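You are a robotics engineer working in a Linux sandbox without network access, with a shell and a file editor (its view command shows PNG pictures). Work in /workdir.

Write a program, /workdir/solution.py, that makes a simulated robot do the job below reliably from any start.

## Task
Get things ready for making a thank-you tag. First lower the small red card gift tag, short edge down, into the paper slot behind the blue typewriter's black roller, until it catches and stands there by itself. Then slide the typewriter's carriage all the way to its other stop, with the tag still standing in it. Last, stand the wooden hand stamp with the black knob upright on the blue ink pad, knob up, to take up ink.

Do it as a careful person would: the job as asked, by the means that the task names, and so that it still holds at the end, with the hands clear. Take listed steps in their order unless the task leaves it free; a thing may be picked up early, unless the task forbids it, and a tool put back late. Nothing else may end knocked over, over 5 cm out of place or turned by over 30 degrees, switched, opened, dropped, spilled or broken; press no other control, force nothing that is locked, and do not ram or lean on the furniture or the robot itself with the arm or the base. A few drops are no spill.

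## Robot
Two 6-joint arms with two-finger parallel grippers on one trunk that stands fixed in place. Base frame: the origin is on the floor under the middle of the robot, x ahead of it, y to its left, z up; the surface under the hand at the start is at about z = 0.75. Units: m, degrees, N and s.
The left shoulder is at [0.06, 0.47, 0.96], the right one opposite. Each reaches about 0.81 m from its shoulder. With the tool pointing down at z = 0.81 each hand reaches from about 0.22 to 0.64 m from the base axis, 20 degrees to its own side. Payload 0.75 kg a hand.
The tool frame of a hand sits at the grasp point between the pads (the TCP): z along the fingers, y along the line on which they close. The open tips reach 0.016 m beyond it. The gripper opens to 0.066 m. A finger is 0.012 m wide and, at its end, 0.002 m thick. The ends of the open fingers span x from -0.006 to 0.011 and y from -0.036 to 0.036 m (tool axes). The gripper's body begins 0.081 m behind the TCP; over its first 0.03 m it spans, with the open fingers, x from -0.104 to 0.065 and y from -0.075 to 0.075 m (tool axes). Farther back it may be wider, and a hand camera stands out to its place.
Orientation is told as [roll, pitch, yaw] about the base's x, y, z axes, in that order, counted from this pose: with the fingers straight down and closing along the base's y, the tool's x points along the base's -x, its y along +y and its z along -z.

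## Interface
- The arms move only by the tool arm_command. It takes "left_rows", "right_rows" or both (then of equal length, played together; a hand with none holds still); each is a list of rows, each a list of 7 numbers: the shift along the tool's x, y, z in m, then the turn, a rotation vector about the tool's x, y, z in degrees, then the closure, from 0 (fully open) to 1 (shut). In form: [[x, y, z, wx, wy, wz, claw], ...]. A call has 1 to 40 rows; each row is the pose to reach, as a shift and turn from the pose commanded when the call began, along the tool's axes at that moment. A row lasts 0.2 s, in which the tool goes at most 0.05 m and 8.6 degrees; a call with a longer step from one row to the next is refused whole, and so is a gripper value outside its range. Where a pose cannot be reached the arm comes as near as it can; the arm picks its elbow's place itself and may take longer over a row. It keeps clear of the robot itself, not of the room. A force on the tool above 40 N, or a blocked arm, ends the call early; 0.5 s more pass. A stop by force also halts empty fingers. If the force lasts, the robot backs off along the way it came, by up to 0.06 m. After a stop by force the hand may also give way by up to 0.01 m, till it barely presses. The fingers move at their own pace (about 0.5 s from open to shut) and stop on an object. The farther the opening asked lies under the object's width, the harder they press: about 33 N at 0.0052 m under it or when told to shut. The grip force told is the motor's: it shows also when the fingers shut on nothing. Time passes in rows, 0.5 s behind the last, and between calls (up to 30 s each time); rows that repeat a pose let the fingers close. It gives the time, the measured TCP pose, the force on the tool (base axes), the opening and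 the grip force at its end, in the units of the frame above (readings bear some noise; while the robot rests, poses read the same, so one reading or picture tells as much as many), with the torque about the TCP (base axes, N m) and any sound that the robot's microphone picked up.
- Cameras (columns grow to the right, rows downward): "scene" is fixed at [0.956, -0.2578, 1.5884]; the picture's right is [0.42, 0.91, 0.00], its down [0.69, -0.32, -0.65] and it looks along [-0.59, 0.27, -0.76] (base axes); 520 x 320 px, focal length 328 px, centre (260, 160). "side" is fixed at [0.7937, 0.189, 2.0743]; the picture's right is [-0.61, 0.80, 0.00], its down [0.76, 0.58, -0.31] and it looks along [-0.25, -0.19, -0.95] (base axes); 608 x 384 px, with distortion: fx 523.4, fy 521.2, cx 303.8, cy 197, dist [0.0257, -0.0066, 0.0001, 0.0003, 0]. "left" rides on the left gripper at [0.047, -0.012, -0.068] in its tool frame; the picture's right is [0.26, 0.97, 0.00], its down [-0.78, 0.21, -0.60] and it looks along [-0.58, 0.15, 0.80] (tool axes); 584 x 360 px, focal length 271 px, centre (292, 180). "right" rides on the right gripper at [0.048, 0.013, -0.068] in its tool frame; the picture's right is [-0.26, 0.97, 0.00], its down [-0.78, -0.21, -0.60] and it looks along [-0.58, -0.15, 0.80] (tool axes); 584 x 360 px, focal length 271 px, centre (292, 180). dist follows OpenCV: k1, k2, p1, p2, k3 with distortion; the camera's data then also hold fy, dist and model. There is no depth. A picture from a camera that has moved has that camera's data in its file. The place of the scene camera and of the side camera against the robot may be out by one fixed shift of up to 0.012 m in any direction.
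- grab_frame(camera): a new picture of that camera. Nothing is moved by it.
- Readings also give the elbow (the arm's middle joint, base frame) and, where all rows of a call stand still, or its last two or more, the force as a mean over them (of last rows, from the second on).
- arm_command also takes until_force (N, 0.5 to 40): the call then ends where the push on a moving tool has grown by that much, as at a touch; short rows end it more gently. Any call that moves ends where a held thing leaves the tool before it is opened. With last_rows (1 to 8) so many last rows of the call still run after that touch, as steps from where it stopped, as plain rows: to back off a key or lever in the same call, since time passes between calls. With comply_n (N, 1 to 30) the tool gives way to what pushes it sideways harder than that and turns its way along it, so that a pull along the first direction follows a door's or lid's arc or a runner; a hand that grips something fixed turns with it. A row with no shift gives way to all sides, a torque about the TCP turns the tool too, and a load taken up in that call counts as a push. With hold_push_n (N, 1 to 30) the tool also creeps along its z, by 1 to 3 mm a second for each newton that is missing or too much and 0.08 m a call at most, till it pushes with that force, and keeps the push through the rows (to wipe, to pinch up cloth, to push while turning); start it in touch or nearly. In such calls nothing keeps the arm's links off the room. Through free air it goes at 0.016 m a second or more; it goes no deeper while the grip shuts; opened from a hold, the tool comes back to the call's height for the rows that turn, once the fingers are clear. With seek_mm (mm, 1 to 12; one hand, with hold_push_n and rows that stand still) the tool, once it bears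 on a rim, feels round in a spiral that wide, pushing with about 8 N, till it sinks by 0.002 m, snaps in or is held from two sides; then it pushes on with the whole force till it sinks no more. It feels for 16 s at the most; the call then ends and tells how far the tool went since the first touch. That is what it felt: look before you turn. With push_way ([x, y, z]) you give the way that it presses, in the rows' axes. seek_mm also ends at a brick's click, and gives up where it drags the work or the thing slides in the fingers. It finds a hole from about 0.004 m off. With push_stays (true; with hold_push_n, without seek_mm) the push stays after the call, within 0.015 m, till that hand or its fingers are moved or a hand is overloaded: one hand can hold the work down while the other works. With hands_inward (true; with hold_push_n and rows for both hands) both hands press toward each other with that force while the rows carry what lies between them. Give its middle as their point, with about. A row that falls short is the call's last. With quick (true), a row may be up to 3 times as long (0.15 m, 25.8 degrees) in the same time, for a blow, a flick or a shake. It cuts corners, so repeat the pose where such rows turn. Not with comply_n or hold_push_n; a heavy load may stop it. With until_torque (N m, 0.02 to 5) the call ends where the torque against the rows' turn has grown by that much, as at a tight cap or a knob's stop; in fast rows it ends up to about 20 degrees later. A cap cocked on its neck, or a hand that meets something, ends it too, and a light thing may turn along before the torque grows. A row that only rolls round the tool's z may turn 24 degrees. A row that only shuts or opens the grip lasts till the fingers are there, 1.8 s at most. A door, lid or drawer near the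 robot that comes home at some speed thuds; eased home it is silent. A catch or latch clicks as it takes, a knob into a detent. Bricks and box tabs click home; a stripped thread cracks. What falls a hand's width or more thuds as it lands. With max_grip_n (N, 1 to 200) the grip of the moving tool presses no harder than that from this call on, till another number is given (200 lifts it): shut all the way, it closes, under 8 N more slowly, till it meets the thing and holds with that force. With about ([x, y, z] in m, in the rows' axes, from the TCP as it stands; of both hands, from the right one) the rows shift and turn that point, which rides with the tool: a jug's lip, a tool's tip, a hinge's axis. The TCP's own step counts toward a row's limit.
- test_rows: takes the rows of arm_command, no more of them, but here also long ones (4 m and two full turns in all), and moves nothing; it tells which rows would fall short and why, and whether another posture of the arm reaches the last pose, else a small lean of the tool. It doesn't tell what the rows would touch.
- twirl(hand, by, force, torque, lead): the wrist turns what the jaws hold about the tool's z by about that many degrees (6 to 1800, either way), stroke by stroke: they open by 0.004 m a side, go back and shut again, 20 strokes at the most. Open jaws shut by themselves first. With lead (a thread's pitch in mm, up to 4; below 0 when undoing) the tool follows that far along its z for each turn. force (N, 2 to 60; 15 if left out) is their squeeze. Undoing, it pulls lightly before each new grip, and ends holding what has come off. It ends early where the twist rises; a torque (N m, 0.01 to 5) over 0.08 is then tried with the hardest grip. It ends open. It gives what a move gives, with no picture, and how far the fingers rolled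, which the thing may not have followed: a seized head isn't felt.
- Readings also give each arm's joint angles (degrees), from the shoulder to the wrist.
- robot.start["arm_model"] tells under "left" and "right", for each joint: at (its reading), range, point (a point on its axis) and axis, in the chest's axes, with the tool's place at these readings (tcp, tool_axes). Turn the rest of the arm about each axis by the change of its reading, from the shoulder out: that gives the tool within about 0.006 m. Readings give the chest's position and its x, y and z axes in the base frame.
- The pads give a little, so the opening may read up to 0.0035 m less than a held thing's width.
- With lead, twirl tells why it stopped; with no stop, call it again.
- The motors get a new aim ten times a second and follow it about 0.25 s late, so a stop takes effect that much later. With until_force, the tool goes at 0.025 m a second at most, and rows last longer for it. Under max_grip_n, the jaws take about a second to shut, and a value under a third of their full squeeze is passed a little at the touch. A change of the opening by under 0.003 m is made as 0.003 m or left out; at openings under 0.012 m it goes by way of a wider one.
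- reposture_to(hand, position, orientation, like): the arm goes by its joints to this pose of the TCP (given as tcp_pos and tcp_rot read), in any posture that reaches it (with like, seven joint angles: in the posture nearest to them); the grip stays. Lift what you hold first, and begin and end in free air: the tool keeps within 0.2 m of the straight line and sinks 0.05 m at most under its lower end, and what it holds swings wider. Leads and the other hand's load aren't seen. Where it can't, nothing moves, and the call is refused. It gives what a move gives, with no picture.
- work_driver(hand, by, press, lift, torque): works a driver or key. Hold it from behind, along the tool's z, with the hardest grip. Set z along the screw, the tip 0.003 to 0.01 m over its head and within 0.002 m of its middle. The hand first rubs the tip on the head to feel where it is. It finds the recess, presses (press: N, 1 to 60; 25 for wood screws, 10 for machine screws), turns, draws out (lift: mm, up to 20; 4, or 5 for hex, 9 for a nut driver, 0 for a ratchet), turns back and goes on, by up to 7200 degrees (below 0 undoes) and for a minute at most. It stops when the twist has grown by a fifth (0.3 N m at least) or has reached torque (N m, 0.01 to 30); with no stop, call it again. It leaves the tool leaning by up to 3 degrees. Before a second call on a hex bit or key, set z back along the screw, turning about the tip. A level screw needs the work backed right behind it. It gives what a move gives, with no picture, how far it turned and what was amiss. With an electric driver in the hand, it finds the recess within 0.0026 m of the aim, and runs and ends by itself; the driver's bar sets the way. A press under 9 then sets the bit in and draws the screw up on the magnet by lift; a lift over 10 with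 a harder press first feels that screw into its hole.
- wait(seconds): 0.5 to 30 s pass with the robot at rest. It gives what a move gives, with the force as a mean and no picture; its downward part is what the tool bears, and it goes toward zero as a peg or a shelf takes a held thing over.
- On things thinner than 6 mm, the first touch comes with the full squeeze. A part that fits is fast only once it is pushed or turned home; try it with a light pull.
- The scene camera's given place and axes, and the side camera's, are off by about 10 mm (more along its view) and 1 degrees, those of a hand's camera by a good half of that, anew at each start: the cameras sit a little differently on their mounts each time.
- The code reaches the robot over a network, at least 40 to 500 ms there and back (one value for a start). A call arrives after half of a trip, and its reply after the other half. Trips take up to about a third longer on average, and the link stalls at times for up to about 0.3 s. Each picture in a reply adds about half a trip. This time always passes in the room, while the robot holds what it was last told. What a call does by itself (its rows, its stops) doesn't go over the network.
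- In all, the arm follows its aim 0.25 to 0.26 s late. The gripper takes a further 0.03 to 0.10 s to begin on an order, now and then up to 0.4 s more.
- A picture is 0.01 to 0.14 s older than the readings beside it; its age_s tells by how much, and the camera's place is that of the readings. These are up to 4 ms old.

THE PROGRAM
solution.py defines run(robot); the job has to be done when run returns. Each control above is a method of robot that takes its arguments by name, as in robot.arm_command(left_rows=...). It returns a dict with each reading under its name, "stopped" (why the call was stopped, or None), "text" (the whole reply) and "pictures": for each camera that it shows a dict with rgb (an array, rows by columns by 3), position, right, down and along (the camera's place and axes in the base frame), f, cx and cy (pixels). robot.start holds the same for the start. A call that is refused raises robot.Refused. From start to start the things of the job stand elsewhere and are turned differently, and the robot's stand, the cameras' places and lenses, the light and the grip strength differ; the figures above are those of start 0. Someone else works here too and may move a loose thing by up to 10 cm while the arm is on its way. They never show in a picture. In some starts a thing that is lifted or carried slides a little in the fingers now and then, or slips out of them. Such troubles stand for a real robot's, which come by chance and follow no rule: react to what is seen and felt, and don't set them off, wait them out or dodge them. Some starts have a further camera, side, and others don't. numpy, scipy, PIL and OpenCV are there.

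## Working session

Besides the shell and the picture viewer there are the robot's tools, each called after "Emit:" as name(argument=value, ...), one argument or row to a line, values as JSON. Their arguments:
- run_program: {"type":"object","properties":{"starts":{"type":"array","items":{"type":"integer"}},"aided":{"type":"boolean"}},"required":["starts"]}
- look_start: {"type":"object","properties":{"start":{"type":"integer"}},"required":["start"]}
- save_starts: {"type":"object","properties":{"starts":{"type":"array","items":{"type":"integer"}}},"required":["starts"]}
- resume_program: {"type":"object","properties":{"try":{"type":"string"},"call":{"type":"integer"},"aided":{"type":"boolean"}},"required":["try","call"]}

Start 0 reads:
time: 0.0
left_tcp_pos: [0.3245, 0.1422, 1.04]
left_tcp_rot: [0.6, 0.4, -0.1]
left_wrist_force: [0.5, -1.0, 0.3]
left_torque: [0.04, 0.03, 0.0]
left_width: 0.066
left_grasp_force: 0.1
left_joint angles: [51.1, 12.7, 0.0, 77.3, 0.0, 90.7, 51.0]
left_elbow: [0.138, 0.3741, 1.24]
right_tcp_pos: [0.2756, -0.0912, 1.0686]
right_tcp_rot: [-0.6, 0.3, 0.1]
right_wrist_force: [-0.3, 1.3, 0.2]
right_torque: [-0.04, 0.06, 0.0]
right_width: 0.066
right_grasp_force: 0.0
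right_joint angles: [60.4, 16.1, 0.0, 66.8, 0.0, 97.8, 60.3]
right_elbow: [0.129, -0.3481, 1.2319]
chest position: [0.0, 0.0001, 0.9602]
chest axes: [[1.0, -0.0002, 0.0], [0.0002, 1.0, 0.0], [0.0, 0.0, 1.0]]
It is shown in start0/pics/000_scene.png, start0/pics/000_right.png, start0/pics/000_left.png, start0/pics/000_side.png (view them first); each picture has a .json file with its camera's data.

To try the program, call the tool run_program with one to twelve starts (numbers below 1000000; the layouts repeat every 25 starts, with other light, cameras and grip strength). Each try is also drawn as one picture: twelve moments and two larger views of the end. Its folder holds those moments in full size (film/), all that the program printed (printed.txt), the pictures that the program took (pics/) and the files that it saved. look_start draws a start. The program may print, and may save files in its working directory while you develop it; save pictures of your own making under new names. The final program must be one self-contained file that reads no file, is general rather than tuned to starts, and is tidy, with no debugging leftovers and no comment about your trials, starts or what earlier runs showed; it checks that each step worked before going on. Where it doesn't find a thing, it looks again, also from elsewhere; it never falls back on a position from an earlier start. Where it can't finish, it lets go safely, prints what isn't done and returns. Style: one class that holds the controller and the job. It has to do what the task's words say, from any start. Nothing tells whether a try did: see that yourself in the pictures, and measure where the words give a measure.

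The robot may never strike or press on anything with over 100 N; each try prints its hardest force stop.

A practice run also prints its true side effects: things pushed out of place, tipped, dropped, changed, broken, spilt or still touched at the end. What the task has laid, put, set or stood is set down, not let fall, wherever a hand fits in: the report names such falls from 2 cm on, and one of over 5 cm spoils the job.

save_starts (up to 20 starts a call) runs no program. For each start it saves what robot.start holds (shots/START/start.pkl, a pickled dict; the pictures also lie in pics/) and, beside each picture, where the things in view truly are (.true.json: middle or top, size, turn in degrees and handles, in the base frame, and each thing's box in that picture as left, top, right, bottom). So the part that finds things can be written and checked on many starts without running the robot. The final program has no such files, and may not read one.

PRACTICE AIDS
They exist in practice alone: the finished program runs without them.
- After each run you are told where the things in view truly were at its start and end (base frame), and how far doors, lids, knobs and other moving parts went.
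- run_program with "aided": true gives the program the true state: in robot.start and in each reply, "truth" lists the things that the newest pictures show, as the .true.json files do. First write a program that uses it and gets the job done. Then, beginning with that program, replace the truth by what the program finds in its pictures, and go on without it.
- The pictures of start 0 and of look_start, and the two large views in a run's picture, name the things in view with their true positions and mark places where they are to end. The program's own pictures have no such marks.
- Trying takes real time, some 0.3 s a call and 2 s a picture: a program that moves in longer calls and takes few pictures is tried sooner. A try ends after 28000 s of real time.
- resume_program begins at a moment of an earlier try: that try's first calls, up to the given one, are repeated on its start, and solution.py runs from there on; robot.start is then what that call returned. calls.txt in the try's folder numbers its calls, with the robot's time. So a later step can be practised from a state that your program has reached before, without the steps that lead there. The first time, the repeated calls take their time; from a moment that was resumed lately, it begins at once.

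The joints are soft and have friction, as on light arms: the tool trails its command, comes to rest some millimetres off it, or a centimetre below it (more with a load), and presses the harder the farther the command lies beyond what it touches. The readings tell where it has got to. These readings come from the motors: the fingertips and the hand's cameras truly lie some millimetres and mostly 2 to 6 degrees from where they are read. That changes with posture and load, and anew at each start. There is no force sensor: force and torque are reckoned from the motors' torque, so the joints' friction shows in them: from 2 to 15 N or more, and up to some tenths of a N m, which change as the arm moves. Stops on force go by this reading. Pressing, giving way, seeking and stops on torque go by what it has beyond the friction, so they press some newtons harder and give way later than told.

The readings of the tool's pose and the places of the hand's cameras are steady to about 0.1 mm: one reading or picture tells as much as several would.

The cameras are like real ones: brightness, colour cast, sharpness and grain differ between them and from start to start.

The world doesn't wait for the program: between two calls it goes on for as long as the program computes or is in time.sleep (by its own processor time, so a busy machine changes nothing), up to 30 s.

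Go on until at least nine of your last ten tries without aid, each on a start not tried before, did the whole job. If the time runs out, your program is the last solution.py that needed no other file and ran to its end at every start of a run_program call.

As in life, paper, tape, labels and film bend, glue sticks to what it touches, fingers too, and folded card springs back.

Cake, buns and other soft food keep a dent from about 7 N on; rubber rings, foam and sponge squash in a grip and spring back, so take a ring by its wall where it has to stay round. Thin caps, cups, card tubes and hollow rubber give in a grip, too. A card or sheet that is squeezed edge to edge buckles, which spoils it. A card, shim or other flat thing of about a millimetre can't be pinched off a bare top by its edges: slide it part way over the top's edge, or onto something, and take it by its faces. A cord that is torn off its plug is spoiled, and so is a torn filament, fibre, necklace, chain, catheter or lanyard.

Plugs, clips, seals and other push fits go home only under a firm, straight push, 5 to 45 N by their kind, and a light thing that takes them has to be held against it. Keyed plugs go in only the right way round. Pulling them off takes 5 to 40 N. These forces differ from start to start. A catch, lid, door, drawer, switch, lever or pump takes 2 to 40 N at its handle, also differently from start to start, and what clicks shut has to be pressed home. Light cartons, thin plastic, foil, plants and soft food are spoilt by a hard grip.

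```bash
cd /workdir; ls -laR . | head -50; for f in start0/pics/*.json; do echo $f; cat $f; echo; done; nproc; free -g; python3 -c "import cv2, scipy, numpy; print(cv2.__version__, scipy.__version__, numpy.__version__)"
```

```text
.:
total 16
drwxr-xr-x  4 agent agent 4096 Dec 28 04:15 .
drwxr-xr-x 22 root  root  4096 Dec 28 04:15 ..
drwxr-xr-x  2 agent agent 4096 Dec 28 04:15 pics
drwxr-xr-x  3 agent agent 4096 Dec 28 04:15 start0

./pics:
total 8
drwxr-xr-x 2 agent agent 4096 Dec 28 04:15 .
drwxr-xr-x 4 agent agent 4096 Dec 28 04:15 ..

./start0:
total 12
drwxr-xr-x 3 agent agent 4096 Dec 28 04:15 .
drwxr-xr-x 4 agent agent 4096 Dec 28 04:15 ..
drwxr-xr-x 2 agent agent 4096 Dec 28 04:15 pics

./start0/pics:
total 1188
drwxr-xr-x 2 agent agent   4096 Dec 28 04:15 .
drwxr-xr-x 3 agent agent   4096 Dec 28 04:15 ..
-rw-r--r-- 1 agent agent    197 Jan  1  1970 000_left.json
-rw-r--r-- 1 agent agent 301912 Jan  1  1970 000_left.png
-rw-r--r-- 1 agent agent    200 Jan  1  1970 000_right.json
-rw-r--r-- 1 agent agent 289495 Jan  1  1970 000_right.png
-rw-r--r-- 1 agent agent    196 Jan  1  1970 000_scene.json
-rw-r--r-- 1 agent agent 251774 Jan  1  1970 000_scene.png
-rw-r--r-- 1 agent agent    275 Jan  1  1970 000_side.json
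-rw-r--r-- 1 agent agent 342011 Jan  1  1970 000_side.png
start0/pics/000_left.json
{"position": [0.2766, 0.1286, 1.1088], "right": [-0.2536, 0.9673, 0.0113], "down": [0.7801, 0.1975, 0.5936], "along": [0.572, 0.1594, -0.8047], "f": 270.6, "cx": 292.0, "cy": 180.0, "age_s": 0.033}
start0/pics/000_right.json
{"position": [0.2277, -0.0779, 1.1355], "right": [0.2553, 0.9668, -0.0119], "down": [0.7788, -0.1984, 0.5951], "along": [0.573, -0.1613, -0.8036], "f": 270.6, "cx": 292.0, "cy": 180.0, "age_s": 0.032}
start0/pics/000_scene.json
{"position": [0.956, -0.2578, 1.5884], "right": [0.4227, 0.9063, 0.0], "down": [0.691, -0.3222, -0.6471], "along": [-0.5864, 0.2735, -0.7624], "f": 328.0, "cx": 260.0, "cy": 160.0, "age_s": 0.026}
start0/pics/000_side.json
{"position": [0.7937, 0.189, 2.0743], "right": [-0.6055, 0.7958, 0.0], "down": [0.7568, 0.5758, -0.3094], "along": [-0.2463, -0.1874, -0.9509], "f": 523.4, "cx": 303.8, "cy": 197.0, "fy": 521.2, "dist": [0.0257, -0.0066, 0.0001, 0.0003, 0], "model": "radial", "age_s": 0.047}
2
               total        used        free      shared  buff/cache   available
Mem:               3           0           3           0           0           3
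Swap:              0           0           0
4.12.0 1.16.1 2.3.5
```

View /workdir/start0/pics/000_scene.png

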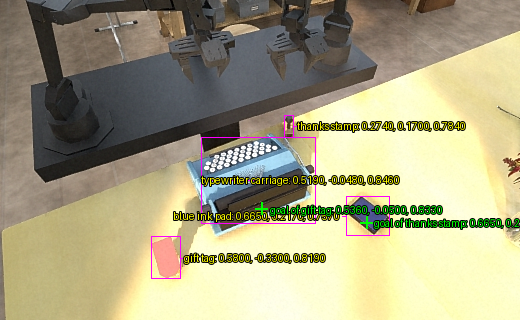

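View /workdir/start0/pics/000_side.png

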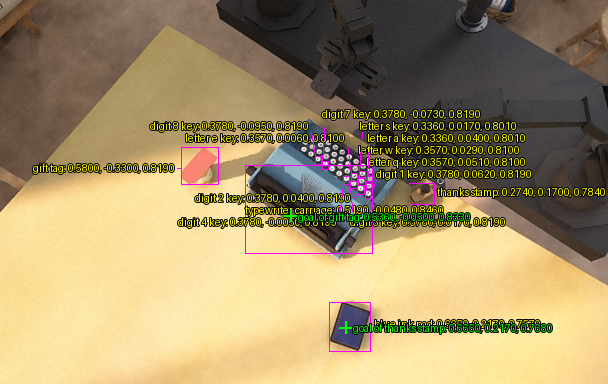

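View /workdir/start0/pics/000_left.png

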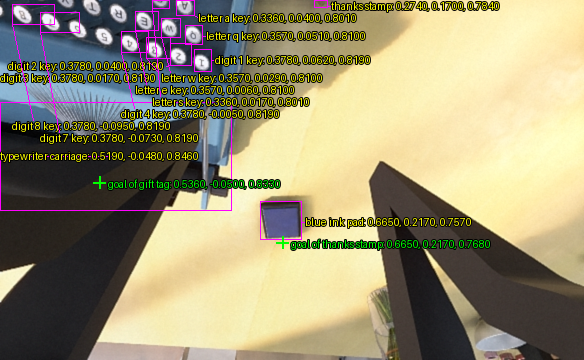

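View /workdir/start0/pics/000_right.png

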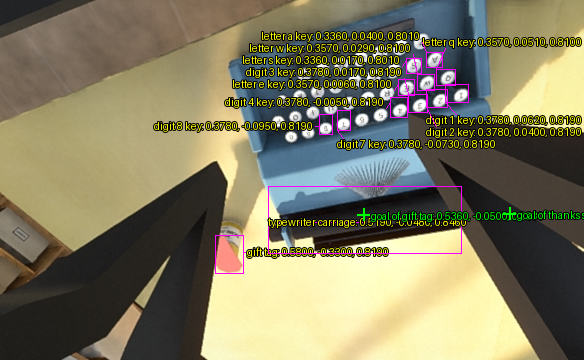

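Emit:
save_starts(
  starts=[0,1,2,3,4,5,6,7,8,9,10,11,12,13,14,15,16,17,18,19],
)

```text
shots/0: start.pkl, pics/000_scene.true.json, pics/000_right.true.json, pics/000_left.true.json, pics/000_side.true.json
shots/1: start.pkl, pics/000_scene.true.json, pics/000_right.true.json, pics/000_left.true.json, pics/000_side.true.json
shots/2: start.pkl, pics/000_scene.true.json, pics/000_right.true.json, pics/000_left.true.json, pics/000_side.true.json
shots/3: start.pkl, pics/000_scene.true.json, pics/000_right.true.json, pics/000_left.true.json, pics/000_side.true.json
shots/4: start.pkl, pics/000_scene.true.json, pics/000_right.true.json, pics/000_left.true.json, pics/000_side.true.json
shots/5: start.pkl, pics/000_scene.true.json, pics/000_right.true.json, pics/000_left.true.json, pics/000_side.true.json
shots/6: start.pkl, pics/000_scene.true.json, pics/000_right.true.json, pics/000_left.true.json, pics/000_side.true.json
shots/7: start.pkl, pics/000_scene.true.json, pics/000_right.true.json, pics/000_left.true.json, pics/000_side.true.json
shots/8: start.pkl, pics/000_scene.true.json, pics/000_right.true.json, pics/000_left.true.json, pics/000_side.true.json
shots/9: start.pkl, pics/000_scene.true.json, pics/000_right.true.json, pics/000_left.true.json, pics/000_side.true.json
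shots/10: start.pkl, pics/000_scene.true.json, pics/000_right.true.json, pics/000_left.true.json, pics/000_side.true.json
shots/11: start.pkl, pics/000_scene.true.json, pics/000_right.true.json, pics/000_left.true.json, pics/000_side.true.json
shots/12: start.pkl, pics/000_scene.true.json, pics/000_right.true.json, pics/000_left.true.json, pics/000_side.true.json
shots/13: start.pkl, pics/000_scene.true.json, pics/000_right.true.json, pics/000_left.true.json, pics/000_side.true.json
shots/14: start.pkl, pics/000_scene.true.json, pics/000_right.true.json, pics/000_left.true.json, pics/000_side.true.json
shots/15: start.pkl, pics/000_scene.true.json, pics/000_right.true.json, pics/000_left.true.json, pics/000_side.true.json
shots/16: start.pkl, pics/000_scene.true.json, pics/000_right.true.json, pics/000_left.true.json, pics/000_side.true.json
shots/17: start.pkl, pics/000_scene.true.json, pics/000_right.true.json, pics/000_left.true.json, pics/000_side.true.json
shots/18: start.pkl, pics/000_scene.true.json, pics/000_right.true.json, pics/000_left.true.json, pics/000_side.true.json
shots/19: start.pkl, pics/000_scene.true.json, pics/000_right.true.json, pics/000_left.true.json, pics/000_side.true.json
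```

Emit:
save_starts(
  starts=[20,21,22,23,24,25,26,27,28,29,30,31,32,33,34,35,36,37,38,39],
)

```text
shots/20: start.pkl, pics/000_scene.true.json, pics/000_right.true.json, pics/000_left.true.json, pics/000_side.true.json
shots/21: start.pkl, pics/000_scene.true.json, pics/000_right.true.json, pics/000_left.true.json, pics/000_side.true.json
shots/22: start.pkl, pics/000_scene.true.json, pics/000_right.true.json, pics/000_left.true.json, pics/000_side.true.json
shots/23: start.pkl, pics/000_scene.true.json, pics/000_right.true.json, pics/000_left.true.json, pics/000_side.true.json
shots/24: start.pkl, pics/000_scene.true.json, pics/000_right.true.json, pics/000_left.true.json, pics/000_side.true.json
shots/25: start.pkl, pics/000_scene.true.json, pics/000_right.true.json, pics/000_left.true.json, pics/000_side.true.json
shots/26: start.pkl, pics/000_scene.true.json, pics/000_right.true.json, pics/000_left.true.json, pics/000_side.true.json
shots/27: start.pkl, pics/000_scene.true.json, pics/000_right.true.json, pics/000_left.true.json, pics/000_side.true.json
shots/28: start.pkl, pics/000_scene.true.json, pics/000_right.true.json, pics/000_left.true.json, pics/000_side.true.json
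shots/29: start.pkl, pics/000_scene.true.json, pics/000_right.true.json, pics/000_left.true.json, pics/000_side.true.json
shots/30: start.pkl, pics/000_scene.true.json, pics/000_right.true.json, pics/000_left.true.json, pics/000_side.true.json
shots/31: start.pkl, pics/000_scene.true.json, pics/000_right.true.json, pics/000_left.true.json, pics/000_side.true.json
shots/32: start.pkl, pics/000_scene.true.json, pics/000_right.true.json, pics/000_left.true.json, pics/000_side.true.json
shots/33: start.pkl, pics/000_scene.true.json, pics/000_right.true.json, pics/000_left.true.json, pics/000_side.true.json
shots/34: start.pkl, pics/000_scene.true.json, pics/000_right.true.json, pics/000_left.true.json, pics/000_side.true.json
shots/35: start.pkl, pics/000_scene.true.json, pics/000_right.true.json, pics/000_left.true.json, pics/000_side.true.json
shots/36: start.pkl, pics/000_scene.true.json, pics/000_right.true.json, pics/000_left.true.json, pics/000_side.true.json
shots/37: start.pkl, pics/000_scene.true.json, pics/000_right.true.json, pics/000_left.true.json, pics/000_side.true.json
shots/38: start.pkl, pics/000_scene.true.json, pics/000_right.true.json, pics/000_left.true.json, pics/000_side.true.json
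shots/39: start.pkl, pics/000_scene.true.json, pics/000_right.true.json, pics/000_left.true.json, pics/000_side.true.json
```

```bash
cd /workdir; ls -R shots/0 shots/1; for c in scene right; do cat shots/0/pics/000_$c.true.json; echo; done; python3 -c "
import pickle
d=pickle.load(open('shots/0/start.pkl','rb'))
for k,v in d.items():
    if k=='pictures':
        for c,p in v.items(): print(c,{a:(b if a!='rgb' else b.shape) for a,b in p.items()})
    else: print(k,repr(v))
"
```

```text
shots/0:
pics
start.pkl

shots/0/pics:
000_left.json
000_left.png
000_left.true.json
000_right.json
000_right.png
000_right.true.json
000_scene.json
000_scene.png
000_scene.true.json
000_side.json
000_side.png
000_side.true.json

shots/1:
pics
start.pkl

shots/1/pics:
000_left.json
000_left.png
000_left.true.json
000_right.json
000_right.png
000_right.true.json
000_scene.json
000_scene.png
000_scene.true.json
000_side.json
000_side.png
000_side.true.json
{"time_s": 0.0, "things": [{"name": "gift tag", "centre": [0.58, -0.33, 0.819], "size": [0.05, 0.1, 0.002], "yaw": -90.0, "tilt": 0, "foot_top_z": [0.818, 0.819], "box": [151, 236, 180, 278]}, {"name": "typewriter paper slot", "top": [0.536, -0.05, 0.833], "size": [0.146, 0.006], "yaw": -90.0}, {"name": "typewriter carriage", "centre": [0.519, -0.048, 0.846], "handles": [[0.412, 0.08, 0.874]], "moves": "slides", "axis": [0.0, 1.0, 0.0], "now": 0.0, "shut_open": [0.0, 0.09], "box": [201, 137, 315, 223]}, {"name": "thanks stamp", "centre": [0.274, 0.17, 0.784], "size": [0.06, 0.03, 0.068], "yaw": 156.0, "tilt": 0, "foot_top_z": [0.75, 0.818], "box": [284, 115, 293, 137]}, {"name": "blue ink pad", "centre": [0.665, 0.217, 0.757], "size": [0.1, 0.075, 0.015], "yaw": 18.0, "tilt": 0, "foot_top_z": [0.75, 0.765], "box": [346, 196, 389, 235]},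 {"name": "digit 1 key", "centre": [0.378, 0.062, 0.819], "handles": [[0.378, 0.062, 0.821]], "moves": "slides", "axis": [0.0, 0.0, -1.0], "now": -0.0, "shut_open": [0.0, 0.009]}, {"name": "digit 2 key", "centre": [0.378, 0.04, 0.819], "handles": [[0.378, 0.04, 0.821]], "moves": "slides", "axis": [0.0, 0.0, -1.0], "now": -0.0, "shut_open": [0.0, 0.009]}, {"name": "letter q key", "centre": [0.357, 0.051, 0.81], "handles": [[0.357, 0.051, 0.812]], "moves": "slides", "axis": [0.0, 0.0, -1.0], "now": -0.0, "shut_open": [0.0, 0.009]}, {"name": "letter w key", "centre": [0.357, 0.029, 0.81], "handles": [[0.357, 0.029, 0.812]], "moves": "slides", "axis": [0.0, 0.0, -1.0], "now": -0.0, "shut_open": [0.0, 0.009]}, {"name": "digit 3 key", "centre": [0.378, 0.017, 0.819], "handles": [[0.378, 0.017, 0.821]], "moves": "slides", "axis": [0.0, 0.0, -1.0], "now": -0.0, "shut_open": [0.0, 0.009]}, {"name": "letter a key", "centre": [0.336, 0.04, 0.801], "handles": [[0.336, 0.04, 0.803]], "moves": "slides", "axis": [0.0, 0.0, -1.0], "now": -0.0, "shut_open": [0.0, 0.009]}, {"name": "letter e key", "centre": [0.357, 0.006, 0.81], "handles": [[0.357, 0.006, 0.812]], "moves": "slides", "axis": [0.0, 0.0, -1.0], "now": -0.0, "shut_open": [0.0, 0.009]}, {"name": "letter s key", "centre": [0.336, 0.017, 0.801], "handles": [[0.336, 0.017, 0.803]], "moves": "slides", "axis": [0.0, 0.0, -1.0], "now": -0.0, "shut_open": [0.0, 0.009]}, {"name": "digit 4 key", "centre": [0.378, -0.005, 0.819], "handles": [[0.378, -0.005, 0.821]], "moves": "slides", "axis": [0.0, 0.0, -1.0], "now": -0.0, "shut_open": [0.0, 0.009]}, {"name": "digit 8 key", "centre": [0.378, -0.095, 0.819], "handles": [[0.378, -0.095, 0.821]], "moves": "slides", "axis": [0.0, 0.0, -1.0], "now": -0.0, "shut_open": [0.0, 0.009]}, {"name":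 "digit 7 key", "centre": [0.378, -0.073, 0.819], "handles": [[0.378, -0.073, 0.821]], "moves": "slides", "axis": [0.0, 0.0, -1.0], "now": -0.0, "shut_open": [0.0, 0.009]}]}
{"time_s": 0.0, "things": [{"name": "gift tag", "centre": [0.58, -0.33, 0.819], "size": [0.05, 0.1, 0.002], "yaw": -90.0, "tilt": 0, "foot_top_z": [0.818, 0.819], "box": [215, 235, 243, 273]}, {"name": "typewriter paper slot", "top": [0.536, -0.05, 0.833], "size": [0.146, 0.006], "yaw": -90.0}, {"name": "typewriter carriage", "centre": [0.519, -0.048, 0.846], "handles": [[0.412, 0.08, 0.874]], "moves": "slides", "axis": [0.0, 1.0, 0.0], "now": 0.0, "shut_open": [0.0, 0.09], "box": [268, 186, 461, 253]}, {"name": "thanks stamp", "centre": [0.274, 0.17, 0.784], "size": [0.06, 0.03, 0.068], "yaw": 156.0, "tilt": 0, "foot_top_z": [0.75, 0.818]}, {"name": "blue ink pad", "centre": [0.665, 0.217, 0.757], "size": [0.1, 0.075, 0.015], "yaw": 18.0, "tilt": 0, "foot_top_z": [0.75, 0.765]}, {"name": "digit 1 key", "centre": [0.378, 0.062, 0.819], "handles": [[0.378, 0.062, 0.821]], "moves": "slides", "axis": [0.0, 0.0, -1.0], "now": -0.0, "shut_open": [0.0, 0.009], "box": [445, 84, 468, 102]}, {"name": "digit 2 key", "centre": [0.378, 0.04, 0.819], "handles": [[0.378, 0.04, 0.821]], "moves": "slides", "axis": [0.0, 0.0, -1.0], "now": -0.0, "shut_open": [0.0, 0.009], "box": [426, 89, 447, 107]}, {"name": "letter q key", "centre": [0.357, 0.051, 0.81], "handles": [[0.357, 0.051, 0.812]], "moves": "slides", "axis": [0.0, 0.0, -1.0], "now": -0.0, "shut_open": [0.0, 0.009], "box": [436, 69, 455, 85]}, {"name": "letter w key", "centre": [0.357, 0.029, 0.81], "handles": [[0.357, 0.029, 0.812]], "moves": "slides", "axis": [0.0, 0.0, -1.0], "now": -0.0, "shut_open": [0.0, 0.009], "box": [417, 74, 434, 90]}, {"name": "digit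 3 key", "centre": [0.378, 0.017, 0.819], "handles": [[0.378, 0.017, 0.821]], "moves": "slides", "axis": [0.0, 0.0, -1.0], "now": -0.0, "shut_open": [0.0, 0.009], "box": [408, 94, 427, 112]}, {"name": "letter a key", "centre": [0.336, 0.04, 0.801], "handles": [[0.336, 0.04, 0.803]], "moves": "slides", "axis": [0.0, 0.0, -1.0], "now": -0.0, "shut_open": [0.0, 0.009], "box": [426, 52, 442, 67]}, {"name": "letter e key", "centre": [0.357, 0.006, 0.81], "handles": [[0.357, 0.006, 0.812]], "moves": "slides", "axis": [0.0, 0.0, -1.0], "now": -0.0, "shut_open": [0.0, 0.009], "box": [398, 79, 414, 95]}, {"name": "letter s key", "centre": [0.336, 0.017, 0.801], "handles": [[0.336, 0.017, 0.803]], "moves": "slides", "axis": [0.0, 0.0, -1.0], "now": -0.0, "shut_open": [0.0, 0.009], "box": [406, 58, 421, 73]}, {"name": "digit 4 key", "centre": [0.378, -0.005, 0.819], "handles": [[0.378, -0.005, 0.821]], "moves": "slides", "axis": [0.0, 0.0, -1.0], "now": -0.0, "shut_open": [0.0, 0.009], "box": [390, 97, 407, 117]}, {"name": "digit 8 key", "centre": [0.378, -0.095, 0.819], "handles": [[0.378, -0.095, 0.821]], "moves": "slides", "axis": [0.0, 0.0, -1.0], "now": -0.0, "shut_open": [0.0, 0.009], "box": [319, 114, 332, 134]}, {"name": "digit 7 key", "centre": [0.378, -0.073, 0.819], "handles": [[0.378, -0.073, 0.821]], "moves": "slides", "axis": [0.0, 0.0, -1.0], "now": -0.0, "shut_open": [0.0, 0.009], "box": [337, 110, 350, 130]}]}
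stopped None
text 'time: 0.0\nleft_tcp_pos: [0.3245, 0.1422, 1.04]\nleft_tcp_rot: [0.6, 0.4, -0.1]\nleft_wrist_force: [0.5, -1.0, 0.3]\nleft_torque: [0.04, 0.03, 0.0]\nleft_width: 0.066\nleft_grasp_force: 0.1\nleft_joint angles: [51.1, 12.7, 0.0, 77.3, 0.0, 90.7, 51.0]\nleft_elbow: [0.138, 0.3741, 1.24]\nright_tcp_pos: [0.2756, -0.0912, 1.0686]\nright_tcp_rot: [-0.6, 0.3, 0.1]\nright_wrist_force: [-0.3, 1.3, 0.2]\nright_torque: [-0.04, 0.06, 0.0]\nright_width: 0.066\nright_grasp_force: 0.0\nright_joint angles: [60.4, 16.1, 0.0, 66.8, 0.0, 97.8, 60.3]\nright_elbow: [0.129, -0.3481, 1.2319]\nchest position: [0.0, 0.0001, 0.9602]\nchest axes: [[1.0, -0.0002, 0.0], [0.0002, 1.0, 0.0], [0.0, 0.0, 1.0]]'
time 0.0
left_tcp_pos [0.3245, 0.1422, 1.04]
left_tcp_rot [0.6, 0.4, -0.1]
left_wrist_force [0.5, -1.0, 0.3]
left_torque [0.04, 0.03, 0.0]
left_width 0.066
left_grasp_force 0.1
left_joint angles [51.1, 12.7, 0.0, 77.3, 0.0, 90.7, 51.0]
left_elbow [0.138, 0.3741, 1.24]
right_tcp_pos [0.2756, -0.0912, 1.0686]
right_tcp_rot [-0.6, 0.3, 0.1]
right_wrist_force [-0.3, 1.3, 0.2]
right_torque [-0.04, 0.06, 0.0]
right_width 0.066
right_grasp_force 0.0
right_joint angles [60.4, 16.1, 0.0, 66.8, 0.0, 97.8, 60.3]
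right_elbow [0.129, -0.3481, 1.2319]
chest position [0.0, 0.0001, 0.9602]
chest axes [[1.0, -0.0002, 0.0], [0.0002, 1.0, 0.0], [0.0, 0.0, 1.0]]
scene {'position': array([ 0.956 , -0.2578,  1.5884]), 'right': array([0.4227, 0.9063, 0.    ]), 'down': array([ 0.691 , -0.3222, -0.6471]), 'along': array([-0.5864,  0.2735, -0.7624]), 'f': 328.0, 'cx': 260.0, 'cy': 160.0, 'age_s': 0.026, 'rgb': (320, 520, 3)}
right {'position': array([ 0.2277, -0.0779,  1.1355]), 'right': array([ 0.2553,  0.9668, -0.0119]), 'down': array([ 0.7788, -0.1984,  0.5951]), 'along': array([ 0.573 , -0.1613, -0.8036]), 'f': 270.6, 'cx': 292.0, 'cy': 180.0, 'age_s': 0.032, 'rgb': (360, 584, 3)}
left {'position': array([0.2766, 0.1286, 1.1088]), 'right': array([-0.2536,  0.9673,  0.0113]), 'down': array([0.7801, 0.1975, 0.5936]), 'along': array([ 0.572 ,  0.1594, -0.8047]), 'f': 270.6, 'cx': 292.0, 'cy': 180.0, 'age_s': 0.033, 'rgb': (360, 584, 3)}
side {'position': array([0.7937, 0.189 , 2.0743]), 'right': array([-0.6055,  0.7958,  0.    ]), 'down': array([ 0.7568,  0.5758, -0.3094]), 'along': array([-0.2463, -0.1874, -0.9509]), 'f': 523.4, 'cx': 303.8, 'cy': 197.0, 'fy': 521.2, 'dist': array([ 0.0257, -0.0066,  0.0001,  0.0003,  0.    ]), 'model': 'radial', 'age_s': 0.047, 'rgb': (384, 608, 3)}
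arm_model {'left': {'at': [51.13, 12.66, 0.0, 77.33, -0.01, 90.73, 50.97], 'range': [[-175.0, 175.0], [-104.0, 70.0], [0.0, 0.0], [2.0, 178.0], [-175.0, 175.0], [-105.0, 126.0], [-175.0, 175.0]], 'point': [[0.06, 0.47, -0.048], [0.06, 0.47, 0.0], [0.06, 0.47, 0.0], [0.1377, 0.3736, 0.2797], [0.2632, 0.2179, 0.2797], [0.326, 0.14, 0.2797], [0.3252, 0.141, 0.1749]], 'axis': [[0.0, 0.0, -1.0], [0.7786, 0.6276, 0.0], [0.0, 0.0, 0.0], [0.7786, 0.6276, 0.0], [-0.6276, 0.7786, -0.0001], [0.7786, 0.6276, 0.0001], [0.0079, -0.0099, 0.9999]], 'slides': [False, False, False, False, False, False, False], 'tcp': [0.3245, 0.142, 0.0799], 'tool_axes': [[-1.0, 0.0019, 0.0071], [0.002, 0.9999, 0.0099], [-0.0071, 0.0099, -0.9999]]}, 'right': {'at': [60.4, 16.13, 0.0, 66.84, -0.01, 97.75, 60.28], 'range': [[-175.0, 175.0], [-104.0, 70.0], [0.0, 0.0], [2.0, 178.0], [-175.0, 175.0], [-105.0, 126.0], [-175.0, 175.0]], 'point': [[0.06, -0.47, -0.0481], [0.06, -0.47, 0.0], [0.06, -0.47, 0.0], [0.1294, -0.3478, 0.2716], [0.2275, -0.1752, 0.2961], [0.2765, -0.0889, 0.3084], [0.2759, -0.0901, 0.2036]], 'axis': [[0.0, 0.0, 1.0], [-0.8695, 0.494, 0.0], [0.0, 0.0, 0.0], [-0.8695, 0.494, 0.0], [0.4903, 0.8629, 0.1224], [-0.8695, 0.494, -0.0002], [-0.0061, -0.011, -0.9999]], 'slides': [False, False, False, False, False, False, False], 'tcp': [0.2754, -0.0911, 0.1086], 'tool_axes': [[-1.0, -0.0011, 0.0053], [-0.0012, 0.9999, -0.011], [-0.0053, -0.011, -0.9999]]}}
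```

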